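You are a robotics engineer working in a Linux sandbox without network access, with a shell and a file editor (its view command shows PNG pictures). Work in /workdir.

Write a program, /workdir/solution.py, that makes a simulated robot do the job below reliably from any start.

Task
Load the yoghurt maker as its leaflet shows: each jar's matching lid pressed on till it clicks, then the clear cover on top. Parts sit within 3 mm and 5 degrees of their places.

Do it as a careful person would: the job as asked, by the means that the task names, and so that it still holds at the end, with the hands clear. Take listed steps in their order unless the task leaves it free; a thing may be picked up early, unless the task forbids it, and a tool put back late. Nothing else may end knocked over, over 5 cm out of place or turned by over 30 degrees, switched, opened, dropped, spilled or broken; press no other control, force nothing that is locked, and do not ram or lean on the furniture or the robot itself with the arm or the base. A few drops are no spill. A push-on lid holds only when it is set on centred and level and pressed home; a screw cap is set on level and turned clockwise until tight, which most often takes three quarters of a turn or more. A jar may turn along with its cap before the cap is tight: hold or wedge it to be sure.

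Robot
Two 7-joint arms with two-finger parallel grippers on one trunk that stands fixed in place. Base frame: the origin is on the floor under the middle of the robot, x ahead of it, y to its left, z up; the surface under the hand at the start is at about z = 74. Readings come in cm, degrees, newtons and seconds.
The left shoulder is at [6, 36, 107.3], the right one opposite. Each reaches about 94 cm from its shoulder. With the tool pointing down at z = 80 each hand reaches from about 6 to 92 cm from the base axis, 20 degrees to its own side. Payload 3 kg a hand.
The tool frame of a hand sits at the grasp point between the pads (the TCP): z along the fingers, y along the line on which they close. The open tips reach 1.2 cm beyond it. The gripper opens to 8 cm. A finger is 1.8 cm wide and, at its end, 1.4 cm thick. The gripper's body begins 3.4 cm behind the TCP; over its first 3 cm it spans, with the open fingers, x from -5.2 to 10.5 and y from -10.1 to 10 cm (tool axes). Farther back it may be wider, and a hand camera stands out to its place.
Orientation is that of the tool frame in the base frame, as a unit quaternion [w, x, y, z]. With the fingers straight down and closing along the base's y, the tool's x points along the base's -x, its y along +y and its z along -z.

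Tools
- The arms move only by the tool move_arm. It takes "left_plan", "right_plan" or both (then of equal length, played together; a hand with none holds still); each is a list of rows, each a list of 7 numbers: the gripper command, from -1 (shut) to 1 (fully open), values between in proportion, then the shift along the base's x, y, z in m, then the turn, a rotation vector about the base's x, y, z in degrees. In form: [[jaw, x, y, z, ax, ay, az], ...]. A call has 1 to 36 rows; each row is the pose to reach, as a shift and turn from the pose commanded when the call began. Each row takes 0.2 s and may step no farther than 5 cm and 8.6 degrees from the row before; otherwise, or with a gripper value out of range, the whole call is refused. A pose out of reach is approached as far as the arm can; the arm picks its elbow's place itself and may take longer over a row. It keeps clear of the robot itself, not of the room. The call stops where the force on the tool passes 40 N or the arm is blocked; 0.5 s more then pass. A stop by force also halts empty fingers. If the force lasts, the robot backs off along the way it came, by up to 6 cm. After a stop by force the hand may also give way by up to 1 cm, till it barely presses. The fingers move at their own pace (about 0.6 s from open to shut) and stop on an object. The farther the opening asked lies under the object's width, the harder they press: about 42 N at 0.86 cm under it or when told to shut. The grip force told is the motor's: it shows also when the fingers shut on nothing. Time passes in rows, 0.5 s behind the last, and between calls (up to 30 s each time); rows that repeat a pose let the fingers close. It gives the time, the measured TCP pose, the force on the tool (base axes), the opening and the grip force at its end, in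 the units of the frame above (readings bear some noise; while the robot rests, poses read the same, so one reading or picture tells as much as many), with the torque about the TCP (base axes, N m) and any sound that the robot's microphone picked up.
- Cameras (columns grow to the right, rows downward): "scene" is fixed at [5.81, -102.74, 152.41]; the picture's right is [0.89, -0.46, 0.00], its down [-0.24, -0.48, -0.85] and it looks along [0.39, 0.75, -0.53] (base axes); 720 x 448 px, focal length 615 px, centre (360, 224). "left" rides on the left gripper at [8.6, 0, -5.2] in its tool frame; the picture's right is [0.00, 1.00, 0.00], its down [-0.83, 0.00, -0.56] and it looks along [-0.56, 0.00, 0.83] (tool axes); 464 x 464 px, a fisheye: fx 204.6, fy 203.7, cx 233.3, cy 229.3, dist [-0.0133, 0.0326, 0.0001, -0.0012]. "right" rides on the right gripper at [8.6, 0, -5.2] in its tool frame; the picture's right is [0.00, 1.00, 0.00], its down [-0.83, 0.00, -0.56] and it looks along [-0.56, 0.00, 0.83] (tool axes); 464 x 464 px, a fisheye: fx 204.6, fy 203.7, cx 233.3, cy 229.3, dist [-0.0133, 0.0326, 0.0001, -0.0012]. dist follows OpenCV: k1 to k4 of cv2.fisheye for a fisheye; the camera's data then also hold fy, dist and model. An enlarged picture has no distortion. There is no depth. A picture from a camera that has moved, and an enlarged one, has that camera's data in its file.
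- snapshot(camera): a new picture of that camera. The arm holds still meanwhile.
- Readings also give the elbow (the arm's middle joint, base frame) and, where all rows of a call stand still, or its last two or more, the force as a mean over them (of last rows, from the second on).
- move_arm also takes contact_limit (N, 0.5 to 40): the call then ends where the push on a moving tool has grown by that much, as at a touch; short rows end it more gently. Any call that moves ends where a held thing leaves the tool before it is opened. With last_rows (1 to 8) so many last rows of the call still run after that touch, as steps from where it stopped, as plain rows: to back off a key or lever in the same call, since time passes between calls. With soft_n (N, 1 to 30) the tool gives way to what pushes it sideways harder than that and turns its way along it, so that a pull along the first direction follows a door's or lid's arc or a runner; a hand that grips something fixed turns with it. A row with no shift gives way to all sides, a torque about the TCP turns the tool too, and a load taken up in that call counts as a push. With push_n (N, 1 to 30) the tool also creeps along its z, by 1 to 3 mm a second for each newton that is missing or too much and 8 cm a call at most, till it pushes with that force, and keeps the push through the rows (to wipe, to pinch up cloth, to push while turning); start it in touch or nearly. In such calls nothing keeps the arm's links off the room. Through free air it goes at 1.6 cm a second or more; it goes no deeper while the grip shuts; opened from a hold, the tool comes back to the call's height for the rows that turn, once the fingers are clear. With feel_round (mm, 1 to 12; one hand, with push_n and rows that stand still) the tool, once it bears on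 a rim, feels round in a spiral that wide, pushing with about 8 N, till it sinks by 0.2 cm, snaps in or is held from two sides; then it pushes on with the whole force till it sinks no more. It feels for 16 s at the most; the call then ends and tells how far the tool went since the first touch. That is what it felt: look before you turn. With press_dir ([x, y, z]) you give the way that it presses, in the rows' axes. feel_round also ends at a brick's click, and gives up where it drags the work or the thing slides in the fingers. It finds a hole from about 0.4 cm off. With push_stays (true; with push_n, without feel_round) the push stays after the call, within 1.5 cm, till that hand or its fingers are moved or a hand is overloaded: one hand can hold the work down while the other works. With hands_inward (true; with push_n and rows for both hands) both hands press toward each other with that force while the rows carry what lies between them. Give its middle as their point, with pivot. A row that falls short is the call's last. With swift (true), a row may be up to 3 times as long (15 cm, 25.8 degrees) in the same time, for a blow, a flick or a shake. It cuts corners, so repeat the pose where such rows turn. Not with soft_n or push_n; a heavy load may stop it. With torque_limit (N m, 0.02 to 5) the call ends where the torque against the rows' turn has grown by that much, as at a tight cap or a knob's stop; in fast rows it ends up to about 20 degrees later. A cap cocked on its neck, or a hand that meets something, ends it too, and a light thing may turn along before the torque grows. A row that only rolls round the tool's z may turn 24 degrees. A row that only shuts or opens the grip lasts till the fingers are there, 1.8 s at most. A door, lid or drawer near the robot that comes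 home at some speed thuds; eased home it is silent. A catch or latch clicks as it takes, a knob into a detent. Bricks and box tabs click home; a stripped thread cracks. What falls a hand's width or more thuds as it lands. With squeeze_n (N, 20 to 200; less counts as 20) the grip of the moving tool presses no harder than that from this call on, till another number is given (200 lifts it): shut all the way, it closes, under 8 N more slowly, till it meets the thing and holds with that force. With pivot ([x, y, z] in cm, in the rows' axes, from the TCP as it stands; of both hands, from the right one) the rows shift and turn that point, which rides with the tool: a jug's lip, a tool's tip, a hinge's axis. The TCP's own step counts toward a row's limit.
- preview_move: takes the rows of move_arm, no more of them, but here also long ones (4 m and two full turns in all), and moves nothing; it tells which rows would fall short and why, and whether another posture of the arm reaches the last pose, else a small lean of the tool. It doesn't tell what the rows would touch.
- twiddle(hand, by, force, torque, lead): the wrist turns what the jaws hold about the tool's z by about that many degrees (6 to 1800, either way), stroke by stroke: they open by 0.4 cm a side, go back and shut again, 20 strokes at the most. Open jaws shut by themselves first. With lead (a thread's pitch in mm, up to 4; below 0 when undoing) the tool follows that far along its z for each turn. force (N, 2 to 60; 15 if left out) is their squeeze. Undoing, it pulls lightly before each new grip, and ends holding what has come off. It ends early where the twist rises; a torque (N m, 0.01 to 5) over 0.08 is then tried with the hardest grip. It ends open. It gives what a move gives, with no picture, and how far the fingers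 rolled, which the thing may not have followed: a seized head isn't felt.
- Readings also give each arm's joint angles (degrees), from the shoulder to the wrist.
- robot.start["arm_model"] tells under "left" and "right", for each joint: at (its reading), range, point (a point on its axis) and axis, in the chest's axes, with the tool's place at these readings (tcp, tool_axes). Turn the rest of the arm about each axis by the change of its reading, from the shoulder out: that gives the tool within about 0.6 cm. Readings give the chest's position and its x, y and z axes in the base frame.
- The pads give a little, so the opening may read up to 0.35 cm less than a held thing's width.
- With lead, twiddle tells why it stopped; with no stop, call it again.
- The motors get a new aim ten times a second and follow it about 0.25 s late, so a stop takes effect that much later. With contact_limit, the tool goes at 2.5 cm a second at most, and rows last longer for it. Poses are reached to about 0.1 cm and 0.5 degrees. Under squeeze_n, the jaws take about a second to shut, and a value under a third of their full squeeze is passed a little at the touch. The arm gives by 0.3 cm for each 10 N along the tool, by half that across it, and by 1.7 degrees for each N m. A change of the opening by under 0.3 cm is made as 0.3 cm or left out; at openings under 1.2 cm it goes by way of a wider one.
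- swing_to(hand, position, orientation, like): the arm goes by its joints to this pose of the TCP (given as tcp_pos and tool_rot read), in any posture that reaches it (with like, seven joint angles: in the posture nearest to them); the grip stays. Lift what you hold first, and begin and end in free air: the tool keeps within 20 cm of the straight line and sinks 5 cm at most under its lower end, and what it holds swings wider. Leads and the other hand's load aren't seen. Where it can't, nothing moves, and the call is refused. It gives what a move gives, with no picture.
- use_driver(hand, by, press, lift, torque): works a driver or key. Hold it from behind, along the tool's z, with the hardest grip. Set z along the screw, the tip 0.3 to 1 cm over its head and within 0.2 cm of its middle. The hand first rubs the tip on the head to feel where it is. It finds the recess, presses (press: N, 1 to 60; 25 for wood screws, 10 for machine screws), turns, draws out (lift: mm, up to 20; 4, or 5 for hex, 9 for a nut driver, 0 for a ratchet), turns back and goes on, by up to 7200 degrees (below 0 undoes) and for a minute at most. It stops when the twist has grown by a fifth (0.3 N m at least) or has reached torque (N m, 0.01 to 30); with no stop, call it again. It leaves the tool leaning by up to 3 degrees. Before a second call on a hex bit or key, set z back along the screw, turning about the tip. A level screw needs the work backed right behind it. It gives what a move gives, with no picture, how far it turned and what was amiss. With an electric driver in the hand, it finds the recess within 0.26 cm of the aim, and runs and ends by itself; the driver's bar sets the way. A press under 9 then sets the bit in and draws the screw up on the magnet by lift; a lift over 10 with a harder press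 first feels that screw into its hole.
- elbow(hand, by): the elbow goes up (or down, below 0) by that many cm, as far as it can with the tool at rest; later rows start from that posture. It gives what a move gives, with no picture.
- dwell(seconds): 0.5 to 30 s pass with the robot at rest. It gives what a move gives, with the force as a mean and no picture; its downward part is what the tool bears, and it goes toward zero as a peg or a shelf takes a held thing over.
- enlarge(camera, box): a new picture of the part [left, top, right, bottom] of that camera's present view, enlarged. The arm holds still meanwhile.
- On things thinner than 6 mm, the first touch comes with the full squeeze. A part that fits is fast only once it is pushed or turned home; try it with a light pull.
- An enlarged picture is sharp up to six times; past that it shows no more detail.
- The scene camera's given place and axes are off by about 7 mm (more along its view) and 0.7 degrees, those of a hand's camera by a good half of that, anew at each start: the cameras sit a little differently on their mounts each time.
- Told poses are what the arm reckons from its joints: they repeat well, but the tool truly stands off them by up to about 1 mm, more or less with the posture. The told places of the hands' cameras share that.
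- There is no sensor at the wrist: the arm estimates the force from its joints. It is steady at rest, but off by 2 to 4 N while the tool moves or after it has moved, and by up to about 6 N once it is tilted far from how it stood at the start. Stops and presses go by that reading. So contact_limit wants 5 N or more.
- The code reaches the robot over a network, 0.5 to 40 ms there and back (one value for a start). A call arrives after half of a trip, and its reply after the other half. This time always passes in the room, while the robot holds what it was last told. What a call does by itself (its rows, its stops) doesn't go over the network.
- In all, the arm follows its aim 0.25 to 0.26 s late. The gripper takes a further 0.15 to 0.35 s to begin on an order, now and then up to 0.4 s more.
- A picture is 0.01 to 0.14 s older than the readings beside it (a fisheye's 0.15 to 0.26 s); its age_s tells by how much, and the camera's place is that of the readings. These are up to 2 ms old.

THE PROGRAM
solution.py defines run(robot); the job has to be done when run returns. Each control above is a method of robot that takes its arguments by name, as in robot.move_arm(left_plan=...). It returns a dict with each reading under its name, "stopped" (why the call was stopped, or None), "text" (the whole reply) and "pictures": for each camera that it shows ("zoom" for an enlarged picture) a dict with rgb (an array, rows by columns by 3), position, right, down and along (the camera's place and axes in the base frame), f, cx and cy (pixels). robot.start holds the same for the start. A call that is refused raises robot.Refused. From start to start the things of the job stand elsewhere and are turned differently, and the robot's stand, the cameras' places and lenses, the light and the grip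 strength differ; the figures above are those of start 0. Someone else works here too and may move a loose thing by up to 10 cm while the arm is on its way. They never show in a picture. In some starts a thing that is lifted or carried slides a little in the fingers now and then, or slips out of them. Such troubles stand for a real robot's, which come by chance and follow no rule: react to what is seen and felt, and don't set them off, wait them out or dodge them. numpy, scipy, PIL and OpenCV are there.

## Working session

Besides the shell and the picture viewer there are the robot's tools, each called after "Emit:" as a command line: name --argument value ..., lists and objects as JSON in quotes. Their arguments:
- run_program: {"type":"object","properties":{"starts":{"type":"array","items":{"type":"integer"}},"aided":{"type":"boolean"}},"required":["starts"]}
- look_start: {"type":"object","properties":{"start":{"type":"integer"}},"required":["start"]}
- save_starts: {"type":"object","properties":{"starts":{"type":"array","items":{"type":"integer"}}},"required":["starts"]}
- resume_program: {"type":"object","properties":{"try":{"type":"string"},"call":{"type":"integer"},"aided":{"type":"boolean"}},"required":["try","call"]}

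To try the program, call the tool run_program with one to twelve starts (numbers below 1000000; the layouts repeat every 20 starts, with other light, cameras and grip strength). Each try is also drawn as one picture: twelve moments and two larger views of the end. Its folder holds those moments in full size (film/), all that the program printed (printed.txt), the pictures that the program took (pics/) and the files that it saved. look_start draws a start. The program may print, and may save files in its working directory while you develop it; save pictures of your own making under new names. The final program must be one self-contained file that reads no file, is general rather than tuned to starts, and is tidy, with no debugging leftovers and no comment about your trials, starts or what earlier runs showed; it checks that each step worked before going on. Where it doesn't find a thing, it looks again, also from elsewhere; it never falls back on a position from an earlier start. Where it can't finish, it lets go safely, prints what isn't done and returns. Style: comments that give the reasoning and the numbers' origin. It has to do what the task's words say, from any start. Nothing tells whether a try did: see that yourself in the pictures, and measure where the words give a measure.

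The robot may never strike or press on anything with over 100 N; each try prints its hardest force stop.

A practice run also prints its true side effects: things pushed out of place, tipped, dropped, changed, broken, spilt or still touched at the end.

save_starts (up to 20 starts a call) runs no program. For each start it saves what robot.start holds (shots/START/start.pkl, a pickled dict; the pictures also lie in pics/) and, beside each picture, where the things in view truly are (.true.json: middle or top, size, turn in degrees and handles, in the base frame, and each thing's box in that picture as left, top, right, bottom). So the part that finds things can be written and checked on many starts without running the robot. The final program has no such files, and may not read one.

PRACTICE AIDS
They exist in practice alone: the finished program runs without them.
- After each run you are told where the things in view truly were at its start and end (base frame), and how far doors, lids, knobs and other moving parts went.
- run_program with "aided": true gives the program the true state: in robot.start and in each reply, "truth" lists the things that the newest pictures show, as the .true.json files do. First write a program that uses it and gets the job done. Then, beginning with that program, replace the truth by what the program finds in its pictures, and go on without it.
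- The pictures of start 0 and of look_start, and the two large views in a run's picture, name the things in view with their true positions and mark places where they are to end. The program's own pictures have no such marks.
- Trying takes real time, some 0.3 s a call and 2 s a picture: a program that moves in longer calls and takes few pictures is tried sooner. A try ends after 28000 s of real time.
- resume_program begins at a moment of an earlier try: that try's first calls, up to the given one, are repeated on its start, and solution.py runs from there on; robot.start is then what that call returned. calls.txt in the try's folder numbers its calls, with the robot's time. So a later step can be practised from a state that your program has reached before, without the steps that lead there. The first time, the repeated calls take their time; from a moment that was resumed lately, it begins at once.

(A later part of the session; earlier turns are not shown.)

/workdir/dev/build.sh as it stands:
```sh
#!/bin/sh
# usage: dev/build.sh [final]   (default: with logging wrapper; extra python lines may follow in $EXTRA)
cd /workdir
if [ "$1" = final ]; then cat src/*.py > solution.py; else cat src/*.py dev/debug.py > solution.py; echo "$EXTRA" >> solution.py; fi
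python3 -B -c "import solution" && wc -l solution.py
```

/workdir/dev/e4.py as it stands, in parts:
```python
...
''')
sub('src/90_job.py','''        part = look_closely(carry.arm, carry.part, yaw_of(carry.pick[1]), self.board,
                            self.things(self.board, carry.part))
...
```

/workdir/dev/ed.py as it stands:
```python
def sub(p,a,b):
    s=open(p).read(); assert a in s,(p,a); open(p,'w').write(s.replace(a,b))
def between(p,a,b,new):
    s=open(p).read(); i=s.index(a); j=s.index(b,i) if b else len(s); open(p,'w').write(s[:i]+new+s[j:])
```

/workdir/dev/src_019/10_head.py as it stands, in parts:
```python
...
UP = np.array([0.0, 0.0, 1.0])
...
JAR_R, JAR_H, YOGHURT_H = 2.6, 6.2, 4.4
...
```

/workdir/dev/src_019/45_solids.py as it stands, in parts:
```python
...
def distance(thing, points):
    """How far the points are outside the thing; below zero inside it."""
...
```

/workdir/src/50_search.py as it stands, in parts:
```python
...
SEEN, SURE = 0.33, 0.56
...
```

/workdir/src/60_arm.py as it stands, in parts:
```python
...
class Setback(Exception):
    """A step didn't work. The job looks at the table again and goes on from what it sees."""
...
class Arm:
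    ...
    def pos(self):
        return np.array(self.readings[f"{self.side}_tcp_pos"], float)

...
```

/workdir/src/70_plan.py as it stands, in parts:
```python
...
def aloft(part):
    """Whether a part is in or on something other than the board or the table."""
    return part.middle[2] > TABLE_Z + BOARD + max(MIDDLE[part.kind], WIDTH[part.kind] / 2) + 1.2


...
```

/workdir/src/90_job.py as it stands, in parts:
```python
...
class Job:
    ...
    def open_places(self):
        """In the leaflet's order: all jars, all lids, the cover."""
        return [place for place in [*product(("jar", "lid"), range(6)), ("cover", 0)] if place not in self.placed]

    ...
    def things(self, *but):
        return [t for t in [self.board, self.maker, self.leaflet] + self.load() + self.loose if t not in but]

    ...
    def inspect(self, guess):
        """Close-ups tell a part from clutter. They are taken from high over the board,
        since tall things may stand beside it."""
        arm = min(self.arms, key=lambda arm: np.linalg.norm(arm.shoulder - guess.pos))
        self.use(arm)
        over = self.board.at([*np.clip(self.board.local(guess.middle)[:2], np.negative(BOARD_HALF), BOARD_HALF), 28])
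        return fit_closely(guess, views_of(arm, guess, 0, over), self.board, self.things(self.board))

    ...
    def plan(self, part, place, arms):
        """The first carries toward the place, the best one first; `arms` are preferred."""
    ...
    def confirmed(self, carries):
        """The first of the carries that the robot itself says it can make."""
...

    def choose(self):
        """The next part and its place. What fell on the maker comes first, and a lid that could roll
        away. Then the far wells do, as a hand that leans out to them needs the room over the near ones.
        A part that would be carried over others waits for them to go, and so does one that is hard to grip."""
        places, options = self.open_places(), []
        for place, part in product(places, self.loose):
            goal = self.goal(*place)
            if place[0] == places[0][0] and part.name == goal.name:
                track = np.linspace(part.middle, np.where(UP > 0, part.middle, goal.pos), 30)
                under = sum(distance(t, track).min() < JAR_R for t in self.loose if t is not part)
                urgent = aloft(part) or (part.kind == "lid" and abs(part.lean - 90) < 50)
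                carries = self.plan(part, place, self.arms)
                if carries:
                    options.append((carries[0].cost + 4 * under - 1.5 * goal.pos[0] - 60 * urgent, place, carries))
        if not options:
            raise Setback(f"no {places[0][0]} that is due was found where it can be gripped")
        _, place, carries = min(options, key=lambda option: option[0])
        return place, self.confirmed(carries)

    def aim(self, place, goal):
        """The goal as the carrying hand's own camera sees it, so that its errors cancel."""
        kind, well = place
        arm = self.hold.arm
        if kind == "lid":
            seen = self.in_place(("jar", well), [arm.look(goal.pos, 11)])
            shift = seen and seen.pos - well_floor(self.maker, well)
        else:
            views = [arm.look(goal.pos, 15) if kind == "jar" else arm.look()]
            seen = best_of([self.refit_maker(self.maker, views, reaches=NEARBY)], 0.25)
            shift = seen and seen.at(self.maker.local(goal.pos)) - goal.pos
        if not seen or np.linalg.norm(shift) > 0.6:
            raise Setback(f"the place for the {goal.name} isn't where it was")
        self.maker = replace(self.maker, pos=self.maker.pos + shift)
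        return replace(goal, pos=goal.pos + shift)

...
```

Emit:
run_program --starts '[203,216,217,219,303,307,312,318]'

```text
start 203: the program ran to its end; ended at 1358 s after 801 calls; force stops 0; side effects: none; picture: runs/022_start203/film.png
truly, at the start (base frame, cm): yoghurt maker middle [70.7, -0.1, 77.5], turned 7.0 degrees; white yoghurt jar middle [64.3, 34.1, 78.3], turned 16.0 degrees; white yoghurt jar middle [82.2, 18.3, 77.4], turned 90.0 degrees; pink yoghurt jar middle [54.9, 33.6, 78.3], turned -6.0 degrees; pink yoghurt jar middle [66.4, 15.6, 78.3], turned 164.0 degrees; green yoghurt jar middle [72.3, 30.4, 78.3], turned -85.0 degrees; green yoghurt jar middle [49.0, 3.7, 78.3], turned 38.0 degrees; clear cover middle [71.0, -23.6, 79.1], turned -85.0 degrees; white jar lid middle [53.6, -13.2, 75.8], turned -85.0 degrees; white jar lid middle [45.2, 11.9, 75.8], turned -159.0 degrees; pink jar lid middle [50.2, -23.1, 75.8], turned -145.0 degrees; pink jar lid middle [45.5, 26.1, 75.8], turned 65.0 degrees; green jar lid middle [49.3, -37.0, 75.5], turned -137.0 degrees; green jar lid middle [50.0, -4.5, 75.8], turned -94.0 degrees; crank knob middle [79.7, -45.7, 75.7], turned -85.0 degrees; green tea glass middle [93.1, 38.6, 78.3], turned -85.0 degrees
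truly, at the end (base frame, cm): yoghurt maker middle [70.7, -0.1, 77.5], turned 7.0 degrees; white yoghurt jar middle [63.8, -4.7, 80.5], turned 70.0 degrees; white yoghurt jar middle [62.9, 2.9, 80.5], turned 12.0 degrees; pink yoghurt jar middle [71.2, -3.8, 80.5], turned -36.0 degrees; pink yoghurt jar middle [70.2, 3.7, 80.5], turned 63.0 degrees; green yoghurt jar middle [77.7, 4.6, 80.5], turned -136.0 degrees; green yoghurt jar middle [78.6, -3.0, 80.5], turned 59.0 degrees; clear cover middle [70.8, 0.0, 83.1], turned -174.0 degrees; white jar lid middle [62.9, 2.9, 83.2], turned -76.0 degrees; white jar lid middle [63.8, -4.7, 83.2], turned -164.0 degrees; pink jar lid middle [70.2, 3.7, 83.2], turned -125.0 degrees; pink jar lid middle [71.2, -3.8, 83.2], turned 46.0 degrees; green jar lid middle [77.7, 4.6, 83.2], turned 4.0 degrees; green jar lid middle [78.6, -3.0, 83.2], turned -94.0 degrees
c150 Looking again: the pink jar isn't where it was
c354 Looking again: stopped in row 5 (left hand): the held thing left the tool; the commanded pose is now the measured one
c713 Looking again: stopped in row 6 (right hand): the held thing left the tool; the commanded pose is now the measured one
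c801 Done: six jars, six clicked lids and the cover.

start 216: the program ran to its end; ended at 826 s after 594 calls; force stops 0; side effects: none; picture: runs/022_start216/film.png
truly, at the start (base frame, cm): yoghurt maker middle [51.1, 5.4, 77.5], turned -90.0 degrees; white yoghurt jar middle [37.5, 35.6, 78.3], turned 46.0 degrees; white yoghurt jar middle [56.8, 24.1, 78.3], turned -90.0 degrees; pink yoghurt jar middle [51.3, 42.1, 78.3], turned 143.0 degrees; pink yoghurt jar middle [48.0, 24.1, 78.3], turned -90.0 degrees; green yoghurt jar middle [56.8, 32.9, 78.3], turned -90.0 degrees; green yoghurt jar middle [37.0, 22.6, 78.3], turned -146.0 degrees; clear cover middle [51.1, -20.8, 79.1], turned -90.0 degrees; white jar lid middle [30.5, -9.0, 75.8], turned 44.0 degrees; white jar lid middle [27.5, 19.5, 75.8], turned 103.0 degrees; pink jar lid middle [34.6, -17.6, 75.8], turned -90.0 degrees; pink jar lid middle [27.4, 0.4, 75.8], turned -1.0 degrees; green jar lid middle [28.7, -33.5, 75.5], turned 79.0 degrees; green jar lid middle [34.6, -0.6, 75.8], turned -90.0 degrees; long wooden board middle [44.1, 5.4, 74.6], turned -90.0 degrees; yoghurt maker leaflet middle [79.4, 7.2, 87.3], turned -100.0 degrees
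truly, at the end (base frame, cm): yoghurt maker middle [51.2, 5.4, 77.5], turned -90.0 degrees; white yoghurt jar middle [47.5, 12.9, 80.5], turned 6.0 degrees; white yoghurt jar middle [55.0, 12.9, 80.5], turned -167.0 degrees; pink yoghurt jar middle [47.4, 5.4, 80.5], turned 179.0 degrees; pink yoghurt jar middle [54.8, 5.4, 80.5], turned -109.0 degrees; green yoghurt jar middle [54.8, -2.1, 80.5], turned -140.0 degrees; green yoghurt jar middle [47.3, -2.2, 80.5], turned -165.0 degrees; clear cover middle [51.2, 5.4, 83.1], turned -91.0 degrees; white jar lid middle [55.0, 12.9, 83.2], turned 34.0 degrees; white jar lid middle [47.5, 12.9, 83.2], turned 112.0 degrees; pink jar lid middle [47.4, 5.4, 83.2], turned -80.0 degrees; pink jar lid middle [54.8, 5.4, 83.2], turned -21.0 degrees; green jar lid middle [47.3, -2.2, 83.2], turned 169.0 degrees; green jar lid middle [54.8, -2.1, 83.2], turned -90.0 degrees; crank knob middle [58.0, -43.6, 75.7], turned -90.0 degrees; mill drawer middle [58.2, -53.1, 75.7], turned -90.0 degrees
c103 Looking again: stopped in row 6 (left hand): the held thing left the tool; the commanded pose is now the measured one
c229 Looking again: stopped in row 4 (left hand): the held thing left the tool; the commanded pose is now the measured one
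c593 Done: six jars, six clicked lids and the cover.

start 217: the program ran to its end; ended at 683 s after 490 calls; force stops 0; side effects: none; picture: runs/022_start217/film.png
truly, at the start (base frame, cm): yoghurt maker middle [70.6, 19.2, 77.5], turned -78.0 degrees; white yoghurt jar middle [55.8, 46.3, 78.3], turned 95.0 degrees; white yoghurt jar middle [72.3, 38.7, 78.3], turned -78.0 degrees; pink yoghurt jar middle [67.4, 56.0, 78.3], turned 62.0 degrees; pink yoghurt jar middle [64.5, 38.6, 78.3], turned 147.0 degrees; green yoghurt jar middle [70.5, 47.3, 78.3], turned -78.0 degrees; green yoghurt jar middle [44.9, 39.7, 78.3], turned 26.0 degrees; clear cover middle [75.9, -6.4, 79.1], turned -78.0 degrees; white jar lid middle [59.5, 1.6, 75.8], turned -74.0 degrees; white jar lid middle [49.4, 25.7, 75.8], turned -88.0 degrees; pink jar lid middle [55.0, -8.3, 75.8], turned -95.0 degrees; pink jar lid middle [55.8, 18.8, 75.8], turned -147.0 degrees; green jar lid middle [65.7, -21.7, 75.7], turned 161.0 degrees; green jar lid middle [55.7, 10.0, 75.8], turned -78.0 degrees; long wooden board middle [63.7, 17.8, 74.6], turned -78.0 degrees; red napkin middle [96.2, -7.7, 76.5], its own corners [[99.0, 2.3, 74.2], [93.4, -5.2, 74.1], [97.2, -19.0, 74.1], [100.7, -2.6, 74.1]], 17% lying open
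truly, at the end (base frame, cm): yoghurt maker middle [70.6, 19.2, 77.5], turned -78.0 degrees; white yoghurt jar middle [72.9, 27.3, 80.5], turned 45.0 degrees; white yoghurt jar middle [65.4, 25.8, 80.5], turned -128.0 degrees; pink yoghurt jar middle [66.9, 18.5, 80.5], turned 22.0 degrees; pink yoghurt jar middle [74.3, 20.0, 80.5], turned 127.0 degrees; green yoghurt jar middle [68.4, 11.1, 80.5], turned -47.0 degrees; green yoghurt jar middle [75.8, 12.6, 80.5], turned -23.0 degrees; clear cover middle [70.6, 19.1, 83.1], turned -78.0 degrees; white jar lid middle [65.4, 25.8, 83.2], turned -95.0 degrees; white jar lid middle [72.9, 27.3, 83.2], turned -107.0 degrees; pink jar lid middle [66.9, 18.5, 83.2], turned -86.0 degrees; pink jar lid middle [74.3, 20.0, 83.2], turned -177.0 degrees; green jar lid middle [68.4, 11.1, 83.2], turned -63.0 degrees; green jar lid middle [75.8, 12.6, 83.2], turned -88.0 degrees
c75 Looking again: the green jar isn't where it was
c490 Done: six jars, six clicked lids and the cover.

start 219: the program ran to its end; ended at 1029 s after 793 calls; force stops 0; side effects: none; picture: runs/022_start219/film.png
truly, at the start (base frame, cm): yoghurt maker middle [60.8, 8.7, 77.5], turned -103.0 degrees; white yoghurt jar middle [62.0, 41.3, 78.3], turned 29.0 degrees; white yoghurt jar middle [49.9, 23.7, 78.3], turned -72.0 degrees; pink yoghurt jar middle [75.8, 41.2, 78.3], turned -137.0 degrees; pink yoghurt jar middle [60.0, 28.6, 78.3], turned -117.0 degrees; green yoghurt jar middle [72.5, 34.2, 78.3], turned -103.0 degrees; green yoghurt jar middle [42.0, 29.7, 78.3], turned 89.0 degrees; clear cover middle [54.8, -16.8, 79.1], turned -103.0 degrees; white jar lid middle [41.4, -1.6, 75.8], turned -103.0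 degrees; white jar lid middle [45.9, 37.2, 75.8], turned 0.0 degrees; pink jar lid middle [37.2, -9.6, 75.8], turned -55.0 degrees; pink jar lid middle [45.3, 14.9, 75.8], turned -103.0 degrees; green jar lid middle [35.3, -26.0, 75.5], turned 128.0 degrees; green jar lid middle [43.4, 6.6, 75.8], turned -103.0 degrees; red napkin middle [72.2, -26.4, 76.5], its own corners [[79.0, -18.6, 74.2], [70.7, -23.0, 74.1], [68.2, -37.1, 74.1], [78.4, -23.8, 74.1]], 17% lying open; yoghurt maker leaflet middle [90.5, 4.5, 87.3], turned -103.0 degrees
truly, at the end (base frame, cm): yoghurt maker middle [60.8, 8.7, 77.5], turned -103.0 degrees; white yoghurt jar middle [59.0, 16.8, 80.5], turned -1.0 degrees; white yoghurt jar middle [66.2, 15.1, 80.5], turned -72.0 degrees; pink yoghurt jar middle [57.1, 9.6, 80.5], turned 173.0 degrees; pink yoghurt jar middle [64.5, 7.8, 80.5], turned -138.0 degrees; green yoghurt jar middle [62.9, 0.6, 80.5], turned 166.0 degrees; green yoghurt jar middle [55.4, 2.3, 80.5], turned 140.0 degrees; clear cover middle [54.8, -16.8, 79.1], turned -103.0 degrees; white jar lid middle [66.2, 15.1, 83.2], turned -113.0 degrees; white jar lid middle [59.0, 16.8, 83.2], turned -49.0 degrees; pink jar lid middle [57.1, 9.6, 83.2], turned -56.0 degrees; pink jar lid middle [64.5, 7.8, 83.2], turned -123.0 degrees; green jar lid middle [35.3, -26.0, 75.5], turned 128.0 degrees; green jar lid middle [62.9, 0.6, 83.2], turned -116.0 degrees; crank knob middle [55.7, -40.4, 75.7], turned -104.0 degrees; mill drawer middle [53.7, -49.7, 75.7], turned -104.0 degrees
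c300 Looking again: the green lid isn't in the fingers
c455 Looking again: no lid that is due was found where it can be gripped
c510 Looking again: no lid that is due was found where it can be gripped
c566 Looking again: no lid that is due was found where it can be gripped
c622 Looking again: no lid that is due was found where it can be gripped
c678 Looking again: no lid that is due was found where it can be gripped
c734 Looking again: no lid that is due was found where it can be gripped
c793 Not done: the green lid isn't in its place; the cover isn't in its place

start 303: the program ran to its end; ended at 846 s after 557 calls; force stops 0; side effects: none; picture: runs/022_start303/film.png
truly, at the start (base frame, cm): yoghurt maker middle [70.7, -0.1, 77.5], turned 7.0 degrees; white yoghurt jar middle [64.3, 34.1, 78.3], turned 16.0 degrees; white yoghurt jar middle [82.2, 18.4, 77.4], turned 90.0 degrees; pink yoghurt jar middle [54.9, 33.6, 78.3], turned -6.0 degrees; pink yoghurt jar middle [66.4, 15.6, 78.3], turned 164.0 degrees; green yoghurt jar middle [72.3, 30.4, 78.3], turned -85.0 degrees; green yoghurt jar middle [49.0, 3.7, 78.3], turned 38.0 degrees; clear cover middle [71.0, -23.5, 79.1], turned -85.0 degrees; white jar lid middle [53.6, -13.2, 75.8], turned -85.0 degrees; white jar lid middle [45.2, 11.9, 75.8], turned -159.0 degrees; pink jar lid middle [50.2, -23.1, 75.8], turned -145.0 degrees; pink jar lid middle [45.5, 26.1, 75.8], turned 65.0 degrees; green jar lid middle [49.3, -37.0, 75.5], turned -137.0 degrees; green jar lid middle [50.0, -4.4, 75.8], turned -94.0 degrees; long wooden board middle [61.9, 2.0, 74.6], turned -85.0 degrees
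truly, at the end (base frame, cm): yoghurt maker middle [70.7, -0.1, 77.5], turned 7.0 degrees; white yoghurt jar middle [63.6, -4.8, 80.5], turned 15.0 degrees; white yoghurt jar middle [62.9, 2.7, 80.5], turned 12.0 degrees; pink yoghurt jar middle [70.2, 3.7, 80.5], turned -56.0 degrees; pink yoghurt jar middle [71.1, -3.9, 80.5], turned -175.0 degrees; green yoghurt jar middle [77.7, 4.5, 80.5], turned -145.0 degrees; green yoghurt jar middle [78.6, -3.0, 80.5], turned 58.0 degrees; clear cover middle [70.7, -0.2, 83.1], turned 7.0 degrees; white jar lid middle [62.9, 2.7, 83.2], turned -84.0 degrees; white jar lid middle [63.6, -4.8, 83.2], turned -168.0 degrees; pink jar lid middle [70.2, 3.7, 83.2], turned -135.0 degrees; pink jar lid middle [71.1, -3.9, 83.2], turned 45.0 degrees; green jar lid middle [77.7, 4.5, 83.2], turned 7.0 degrees; green jar lid middle [78.6, -3.0, 83.2], turned -96.0 degrees
c137 Looking again: stopped in row 4 (left hand): the held thing left the tool; the commanded pose is now the measured one
c557 Done: six jars, six clicked lids and the cover.

start 307: the program ran to its end; ended at 794 s after 531 calls; force stops 0; side effects: none; picture: runs/022_start307/film.png
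truly, at the start (base frame, cm): yoghurt maker middle [72.0, -4.1, 77.5], turned -95.0 degrees; white yoghurt jar middle [71.4, 32.9, 78.3], turned 103.0 degrees; white yoghurt jar middle [89.6, 14.5, 76.5], turned 90.0 degrees; pink yoghurt jar middle [62.5, 28.3, 78.3], turned 101.0 degrees; pink yoghurt jar middle [65.3, 15.4, 78.3], turned 71.0 degrees; green yoghurt jar middle [72.9, 22.9, 78.3], turned -39.0 degrees; green yoghurt jar middle [51.8, 20.5, 78.3], turned 117.0 degrees; clear cover middle [69.9, -30.2, 79.1], turned -95.0 degrees; white jar lid middle [48.6, -19.2, 75.8], turned 121.0 degrees; white jar lid middle [53.8, 8.6, 75.8], turned -177.0 degrees; pink jar lid middle [56.5, -8.1, 75.8], turned 92.0 degrees; pink jar lid middle [57.4, 0.8, 75.8], turned 81.0 degrees; green jar lid middle [45.9, -33.5, 75.8], turned 34.0 degrees; green jar lid middle [48.6, -7.6, 75.8], turned 85.0 degrees; long wooden board middle [65.0, -3.5, 74.6], turned -95.0 degrees
truly, at the end (base frame, cm): yoghurt maker middle [72.0, -4.1, 77.5], turned -95.0 degrees; white yoghurt jar middle [76.4, 3.2, 80.5], turned 53.0 degrees; white yoghurt jar middle [68.9, 3.8, 80.5], turned 97.0 degrees; pink yoghurt jar middle [68.2, -3.8, 80.5], turned 100.0 degrees; pink yoghurt jar middle [75.7, -4.4, 80.5], turned 19.0 degrees; green yoghurt jar middle [67.6, -11.2, 80.5], turned -69.0 degrees; green yoghurt jar middle [75.1, -11.8, 80.5], turned 116.0 degrees; clear cover middle [72.1, -4.0, 83.1], turned -95.0 degrees; white jar lid middle [68.9, 3.8, 83.2], turned 131.0 degrees; white jar lid middle [76.4, 3.2, 83.2], turned 174.0 degrees; pink jar lid middle [75.7, -4.4, 83.2], turned 111.0 degrees; pink jar lid middle [68.2, -3.8, 83.2], turned 61.0 degrees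; green jar lid middle [67.6, -11.2, 83.2], turned 64.0 degrees; green jar lid middle [75.1, -11.8, 83.2], turned 85.0 degrees
c70 Looking again: the pink jar isn't where it was
c531 Done: six jars, six clicked lids and the cover.

start 312: the program ran to its end; ended at 677 s after 463 calls; force stops 0; side effects: none; picture: runs/022_start312/film.png
truly, at the start (base frame, cm): yoghurt maker middle [67.7, -2.4, 77.5], turned -102.0 degrees; white yoghurt jar middle [71.3, 33.5, 78.3], turned 40.0 degrees; white yoghurt jar middle [86.7, 12.3, 76.5], turned 85.0 degrees; pink yoghurt jar middle [52.0, 30.1, 78.3], turned -20.0 degrees; pink yoghurt jar middle [52.7, 22.5, 78.3], turned 66.0 degrees; green yoghurt jar middle [81.8, 23.0, 78.3], turned -41.0 degrees; green yoghurt jar middle [69.0, 19.3, 78.3], turned 80.0 degrees; clear cover middle [62.2, -28.0, 79.1], turned -102.0 degrees; white jar lid middle [48.6, -13.1, 75.8], turned -102.0 degrees; white jar lid middle [47.9, 13.9, 75.8], turned 43.0 degrees; pink jar lid middle [44.1, -23.5, 75.8], turned 106.0 degrees; pink jar lid middle [47.6, 5.4, 75.8], turned 170.0 degrees; green jar lid middle [38.3, -35.5, 75.6], turned -179.0 degrees; green jar lid middle [52.6, -4.9, 75.8], turned 71.0 degrees; long wooden board middle [60.9, -0.9, 74.6], turned -102.0 degrees; red napkin middle [80.4, -37.3, 76.5], its own corners [[86.9, -29.3, 74.2], [78.8, -34.0, 74.1], [76.7, -48.1, 74.1], [86.5, -34.6, 74.1]], 17% lying open
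truly, at the end (base frame, cm): yoghurt maker middle [67.7, -2.3, 77.5], turned -102.0 degrees; white yoghurt jar middle [73.1, 4.2, 80.5], turned -20.0 degrees; white yoghurt jar middle [65.7, 5.9, 80.5], turned -48.0 degrees; pink yoghurt jar middle [64.1, -1.5, 80.5], turned -30.0 degrees; pink yoghurt jar middle [71.3, -3.1, 80.5], turned 86.0 degrees; green yoghurt jar middle [69.8, -10.4, 80.5], turned -101.0 degrees; green yoghurt jar middle [62.5, -8.8, 80.5], turned 40.0 degrees; clear cover middle [67.7, -2.3, 83.1], turned -102.0 degrees; white jar lid middle [65.7, 5.9, 83.2], turned -83.0 degrees; white jar lid middle [73.1, 4.2, 83.2], turned 23.0 degrees; pink jar lid middle [64.1, -1.5, 83.2], turned 116.0 degrees; pink jar lid middle [71.3, -3.1, 83.2], turned 160.0 degrees; green jar lid middle [62.5, -8.8, 83.2], turned 157.0 degrees; green jar lid middle [69.8, -10.4, 83.2], turned 108.0 degrees; crank knob middle [64.3, -51.8, 75.7], turned -102.0 degrees
c463 Done: six jars, six clicked lids and the cover.

start 318: the program ran to its end; ended at 824 s after 565 calls; force stops 0; side effects: none; picture: runs/022_start318/film.png
truly, at the start (base frame, cm): yoghurt maker middle [53.5, 12.4, 77.5], turned -90.0 degrees; white yoghurt jar middle [51.9, 46.1, 78.3], turned -8.0 degrees; white yoghurt jar middle [58.8, 30.2, 78.3], turned -83.0 degrees; pink yoghurt jar middle [36.7, 37.6, 78.3], turned 63.0 degrees; pink yoghurt jar middle [47.4, 30.7, 78.3], turned -145.0 degrees; green yoghurt jar middle [67.8, 35.1, 76.6], turned -88.0 degrees; green yoghurt jar middle [35.2, 28.6, 78.3], turned -171.0 degrees; clear cover middle [58.9, -15.1, 79.1], turned -83.0 degrees; white jar lid middle [34.6, -5.1, 75.8], turned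 15.0 degrees; white jar lid middle [33.9, 20.1, 75.8], turned 128.0 degrees; pink jar lid middle [37.2, -14.9, 75.8], turned 142.0 degrees; pink jar lid middle [38.9, 11.3, 75.8], turned -83.0 degrees; green jar lid middle [38.5, -24.2, 75.8], turned 141.0 degrees; green jar lid middle [40.0, 2.8, 75.8], turned -83.0 degrees; long wooden board middle [48.6, 10.0, 74.6], turned -83.0 degrees; green tea glass middle [78.0, 48.0, 78.3], turned -83.0 degrees
truly, at the end (base frame, cm): yoghurt maker middle [53.5, 12.4, 77.5], turned -90.0 degrees; white yoghurt jar middle [49.8, 20.0, 80.5], turned 11.0 degrees; white yoghurt jar middle [57.4, 19.9, 80.5], turned -102.0 degrees; pink yoghurt jar middle [49.7, 12.5, 80.5], turned 34.0 degrees; pink yoghurt jar middle [57.2, 12.5, 80.5], turned -155.0 degrees; green yoghurt jar middle [49.8, 5.0, 80.5], turned -16.0 degrees; green yoghurt jar middle [57.3, 5.0, 80.5], turned 88.0 degrees; clear cover middle [53.4, 12.5, 83.1], turned -90.0 degrees; white jar lid middle [57.4, 19.9, 83.2], turned 39.0 degrees; white jar lid middle [49.8, 20.0, 83.2], turned 128.0 degrees; pink jar lid middle [49.7, 12.5, 83.2], turned 162.0 degrees; pink jar lid middle [57.2, 12.5, 83.2], turned -103.0 degrees; green jar lid middle [49.8, 5.0, 83.2], turned 161.0 degrees; green jar lid middle [57.3, 5.0, 83.2], turned -63.0 degrees; crank knob middle [68.7, -36.8, 75.7], turned -83.0 degrees
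c160 Looking again: the white jar isn't in the fingers
c565 Done: six jars, six clicked lids and the cover.
```

```bash
cd /workdir && grep -E "PRINT|take_stock|inspect|hunt|green lid" runs/022_start219/log.txt | sed -E 's/take_stock.*(<green lid[^>]*>).*missing/take_stock ... \1 missing/' | cut -c1-250 | head -50; grep -B8 -A3 "isn't in the fingers" runs/022_start318/log.txt | cut -c1-220
```

```text
c60 p16 t64 hunt <jar [75.85 41.05 75.34] lean 1.4 yaw 11.5 s0.44>
c60 p16 t64 hunt <jar [37.63 -9.5  75.59] lean 13.4 yaw -89.8 s0.27>
c69 p18 t97 inspect <pink jar [75.85 41.18 75.2 ] lean 0.0 yaw 11.5 s0.69> from <pink jar [75.85 41.05 75.34] lean 1.4 yaw 11.5 s0.44>
c69 p18 t97 take_stock ... <green lid [ 35.19 -25.91  74.  ] lean 0.0 yaw 0.0 s0.60> missing []
c287 p68 t410 confirmed <carry left green lid [43.38  6.57 76.7 ] [-30.  -0.   0.] -> [62.71  0.55 84.04] [-50.  -0.   0.] c0.4>
c293 p70 t415   standing <green lid [43.42  6.6  75.2 ] lean 0.0 yaw 0.0 s0.74>
c293 p70 t415 fit_closely <green lid [43.42  6.6  75.2 ] lean 0.0 yaw 0.0 s0.74>
c294 p70 t415 confirmed <carry left green lid [43.42  6.6  76.7 ] [-30.  -0.   0.] -> [62.71  0.55 84.04] [-50.  -0.   0.] c0.4>
c298 p71 t423   standing <green lid [43.4   6.65 75.2 ] lean 0.0 yaw 0.0 s0.77>
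c300 p71 t427 take <hold <green lid [-0.06  0.    1.46] lean 179.9 yaw 150.3 s0.74> gap 0.0 F26.8>
c300 p71 t427 PRINT Looking again: the green lid isn't in the fingers
c355 p85 t486 take_stock ... <green lid [ 35.19 -25.96  74.  ] lean 0.0 yaw 0.0 s0.60> missing []
c356 p85 t486 confirmed <carry right green lid [40.22  8.46 76.7 ] [50. -0.  0.] -> [62.72  0.52 84.04] [30. -0.  0.] c0.4>
c362 p87 t500   standing <green lid [40.09  8.46 75.2 ] lean 0.0 yaw 0.0 s0.73>
c362 p87 t500 fit_closely <green lid [40.09  8.46 75.2 ] lean 0.0 yaw 0.0 s0.73>
c363 p87 t500 confirmed <carry right green lid [40.09  8.46 76.7 ] [50. -0.  0.] -> [62.72  0.52 84.04] [30. -0.  0.] c0.4>
c367 p88 t507   standing <green lid [40.05  8.36 75.2 ] lean 0.0 yaw 0.0 s0.76>
c369 p88 t511 take <hold <green lid [-0.02 -0.01  1.5 ] lean 179.5 yaw -129.9 s0.73> gap 5.46 F33.8>
c372 p89 t516 measure None <green lid [-0.    0.01  1.57] lean 179.6 yaw -130.1 s0.72> <green lid [62.75  0.53 87.63] lean 0.2 yaw -20.2 s0.72> 5.46
c373 p90 t516 aim <green lid [62.66  0.47 82.54] lean 0.0 yaw 0.0 s0.00>
c377 p90 t525 lower None <green lid [62.82  0.56 82.61] lean 0.8 yaw -20.1 s0.72> [62.81  0.53 84.18] 5.46
c380 p91 t528   standing <green lid [62.77  0.56 82.54] lean 0.0 yaw 0.0 s0.73>
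c381 p91 t528 confirmed <carry right green lid [62.66  0.47 84.04] [30. -0.  0.] -> [62.66  0.47 84.04] [30. -0.  0.] c0.5>
c383 p92 t529   standing <green lid [62.78  0.55 82.54] lean 0.0 yaw 0.0 s0.74>
c455 p106 t634 PRINT Looking again: no lid that is due was found where it can be gripped
c510 p120 t693 take_stock ... <green lid [ 35.21 -25.96  74.  ] lean 0.0 yaw 0.0 s0.60> missing []
c510 p120 t693 PRINT Looking again: no lid that is due was found where it can be gripped
c566 p134 t758 take_stock ... <green lid [ 35.18 -25.96  74.  ] lean 0.0 yaw 0.0 s0.60> missing []
c566 p134 t758 PRINT Looking again: no lid that is due was found where it can be gripped
c622 p148 t823 take_stock ... <green lid [ 35.2  -25.95  74.  ] lean 0.0 yaw 0.0 s0.59> missing []
c622 p148 t823 PRINT Looking again: no lid that is due was found where it can be gripped
c678 p162 t889 take_stock ... <green lid [ 35.22 -25.93  74.  ] lean 0.0 yaw 0.0 s0.60> missing []
c678 p162 t889 PRINT Looking again: no lid that is due was found where it can be gripped
c734 p176 t954 take_stock ... <green lid [ 35.2  -25.94  74.  ] lean 0.0 yaw 0.0 s0.59> missing []
c734 p176 t954 PRINT Looking again: no lid that is due was found where it can be gripped
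c790 p190 t1019 take_stock ... <green lid [ 35.19 -25.94  74.  ] lean 0.0 yaw 0.0 s0.59> missing []
c793 p190 t1029 PRINT Not done: the green lid isn't in its place; the cover isn't in its place
c143 p36 t214 lower None <green jar [57.2   4.91 77.4 ] lean 0.4 yaw -100.1 s0.60> [57.22  4.92 81.6 ] 5.15
c146 p37 t217   standing <green seated jar [57.28  4.96 77.47] lean 0.0 yaw 0.0 s0.69>
c147 p37 t217 confirmed <carry left white jar [51.95 46.18 79.4 ] [10. -0.  0.] -> [49.77 19.94 81.67] [-20.  -0.   0.] c0.6>
c153 p39 t226   standing <white jar [51.97 46.16 75.2 ] lean 0.0 yaw 0.0 s0.59>
c153 p39 t226 fit_closely <white jar [51.97 46.16 75.2 ] lean 0.0 yaw 0.0 s0.59>
c154 p39 t226 confirmed <carry left white jar [51.97 46.16 79.4 ] [10. -0.  0.] -> [49.77 19.94 81.67] [-20.  -0.   0.] c0.6>
c158 p40 t233   standing <white jar [51.94 46.18 75.2 ] lean 0.0 yaw 0.0 s0.60>
c160 p40 t239 take <hold <white jar [-0.03 -0.    4.24] lean 179.9 yaw -170.1 s0.59> gap 0.0 F27.1>
c160 p40 t239 PRINT Looking again: the white jar isn't in the fingers
c170 p42 t249   untwist left [  6.  -9. -16. 135.  -5.  65.  -7.] [-11.  -8.   1. 135.  -2.  65.  -9.] [0.   0.03 0.05]
c180 p45 t258   untwist left [  7. -25.  26. 154.   1.  31.  32.] [ 23. -23.   9. 154. -13.  32.  41.] [ 0.    0.02 -0.02]
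c183 p45 t262   untwist left [ 16. -26. -16. 132.  -7.  74.   4.] [ -2. -25.  -0. 132.  -0.  73.  -2.] [0.01 0.06 0.02]
```

```bash
cd /workdir && cat > dev/e5.py <<'EOF'
from ed import *
between('src/90_job.py','    def choose(self):','    def aim(self','''    def options(self):
        """Cost, place and carries for each part that is due and can be gripped. What fell on the maker
        comes first, and a lid that could roll away. Then the far wells do, as a hand that leans out to
        them needs the room over the near ones. A part that would be carried over others waits for them."""
        places, options = self.open_places(), []
        for place, part in product(places, self.loose):
            goal = self.goal(*place)
            if place[0] == places[0][0] and part.name == goal.name:
                track = np.linspace(part.middle, np.where(UP > 0, part.middle, goal.pos), 30)
                under = sum(distance(t, track).min() < JAR_R for t in self.loose if t is not part)
                urgent = aloft(part) or (part.kind == "lid" and abs(part.lean - 90) < 50)
                carries = self.plan(part, place, self.arms)
                if carries:
                    options.append((carries[0].cost + 4 * under - 1.5 * goal.pos[0] - 60 * urgent, place, carries))
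        return options

    def choose(self):
        """The next place to fill, and the carry that starts on it."""
        options, due = self.options(), self.open_places()[0][0]
        if not options:     # from afar, a part may only seem to be wedged in
            looked = [self.inspect(part) if part.kind == due else part for part in self.loose]
            self.loose = [part for part in looked if part.kind != due or part.score > SEEN]
            options = self.options()
        if not options:
            raise Setback(f"no {due} that is due was found where it can be gripped")
        _, place, carries = min(options, key=lambda option: option[0])
        return place, self.confirmed(carries)

''')
sub('src/90_job.py','self.board, self.things(self.board))','self.board, self.things(self.board, guess))')
EOF
PYTHONPATH=dev python3 dev/e5.py; cat dev/syn.py; EXTRA="" dev/build.sh
```

```text
# planner on synthetic layouts
from lib import *
class Rb: start=pickle.load(open('shots/0/start.pkl','rb'))
def eul(r): y,p,q=Rotation.from_matrix(r@DOWN).as_euler('ZYX',degrees=True); return f'{y:.0f}/{-p:.0f}'
def rest(kind,xy,out,lean,board,colour):
    rot=about_z(heading(out))@turn([0,lean,0]); t=Thing(kind,np.array([*xy,80.])-MIDDLE[kind]*rot[:,2],rot,colour)
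    surf=np.array([about_z(a)@[r,0,h] for a in range(0,360,15) for r in(WIDTH[kind]/2,1.3,0) for h in np.linspace(0,2*MIDDLE[kind],5)])
    p=t.at(surf); t.pos=t.pos-(p[:,2]-on_ground(p,board)[:,2]).min()*UP; return t
def layout(n):
    r=np.random.default_rng(n); j=Job(Rb); j.confirmed=lambda cs:cs[0]
    b=j.board=Thing('board',np.array([r.uniform(42,72),r.uniform(-11,20),74]),about_z(r.uniform(-105,-75)))
    j.leaflet=Thing('leaflet',b.at([10.5,29,6]),b.rot@turn([58.5,0,0])); j.colours=['white','white','pink','pink','green','green']
    cv=Thing('cover',b.at([26,7.3,BOARD]),b.rot); j.loose=[cv]
    while True:
        odd=r.random()<.3; j.maker=Thing('maker',b.at([odd*r.uniform(-5,5),7+odd*r.uniform(-3,4),BOARD]),b.rot@about_z(odd*(90*r.integers(4)+r.uniform(-10,10))))
        if distance(cv,j.maker.at(grid([-12,0,12],[-8.3,0,8.3],[1]))).min()>1: break
    T=truth(r.integers(20)); c=[t for t in T if 'cover' in t['name']][0]; B=Thing('b',np.array(c['centre']),about_z(c['yaw']))
    for t in T:
        if 'jar' not in t['name']: continue
        kind=t['name'][-3:]; q0=np.clip((B.local(np.array(t['centre']))+[26,7.3,0])[:2],[-38,-16],[38,16])
        for k in range(300):
            q=q0+r.uniform(-1,1,2)*(2.5+k/30); over=np.abs(q)-BOARD_HALF; a=over.argmax(); out=b.rot@(np.sign(q[a])*np.eye(3)[a]); lean=0
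            xy=b.at([*q,0])[:2]
            if 0<over[a]<2.5:
                if kind=='lid': lean=r.uniform(14,24)
                elif over[a]>1.6: lean=r.uniform(14,24)
                else: lean=r.choice([71,90,90]); xy=xy+out[:2]*r.uniform(3.5,5); out=about_z(r.uniform(-20,20))@out
            p=rest(kind,xy,out,lean,b,t['name'].split()[0])
            if min(distance(o,p.middle*[1,1,0]+75.8*UP) for o in j.loose+[j.maker,j.leaflet])>4.4: break
        j.loose.append(p)
    return j
def play(j,n):
    o=[]
    for step in range(25):
        if not j.open_places(): break
        try: place,c=j.choose()
        except Setback as e:
            k=j.open_places()[0][0]; o.append('FAIL '+' '.join(f'{p.name}{p.middle}l{p.lean:.0f}@{heading(p.axis):.0f}' for p in j.loose if p.kind==k)+f' maker{j.maker.pos[:2]}@{heading(j.maker.rot[:,0]):.0f} {[j.goal(*p).pos[:2] for p in j.open_places() if p[0]==k]}'); break
        j.loose.remove(c.part); home=np.linalg.norm(c.goal.pos-j.goal(*place).pos)<1
        j.placed.add(place) if home else j.loose.append(c.goal)
        if not home: o.append(f"{c.part.kind[0]}{c.part.lean:.0f}>{c.goal.lean:.0f}")
    return o
if __name__=='__main__':
    st=[]
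    for n in eval(sys.argv[1]):
        o=play(layout(n),n); st+=o
        if any('FAIL' in x for x in o): print(n,*o,flush=True)
    print(Counter(x for x in st if 'FAIL' not in x))
1713 solution.py
```

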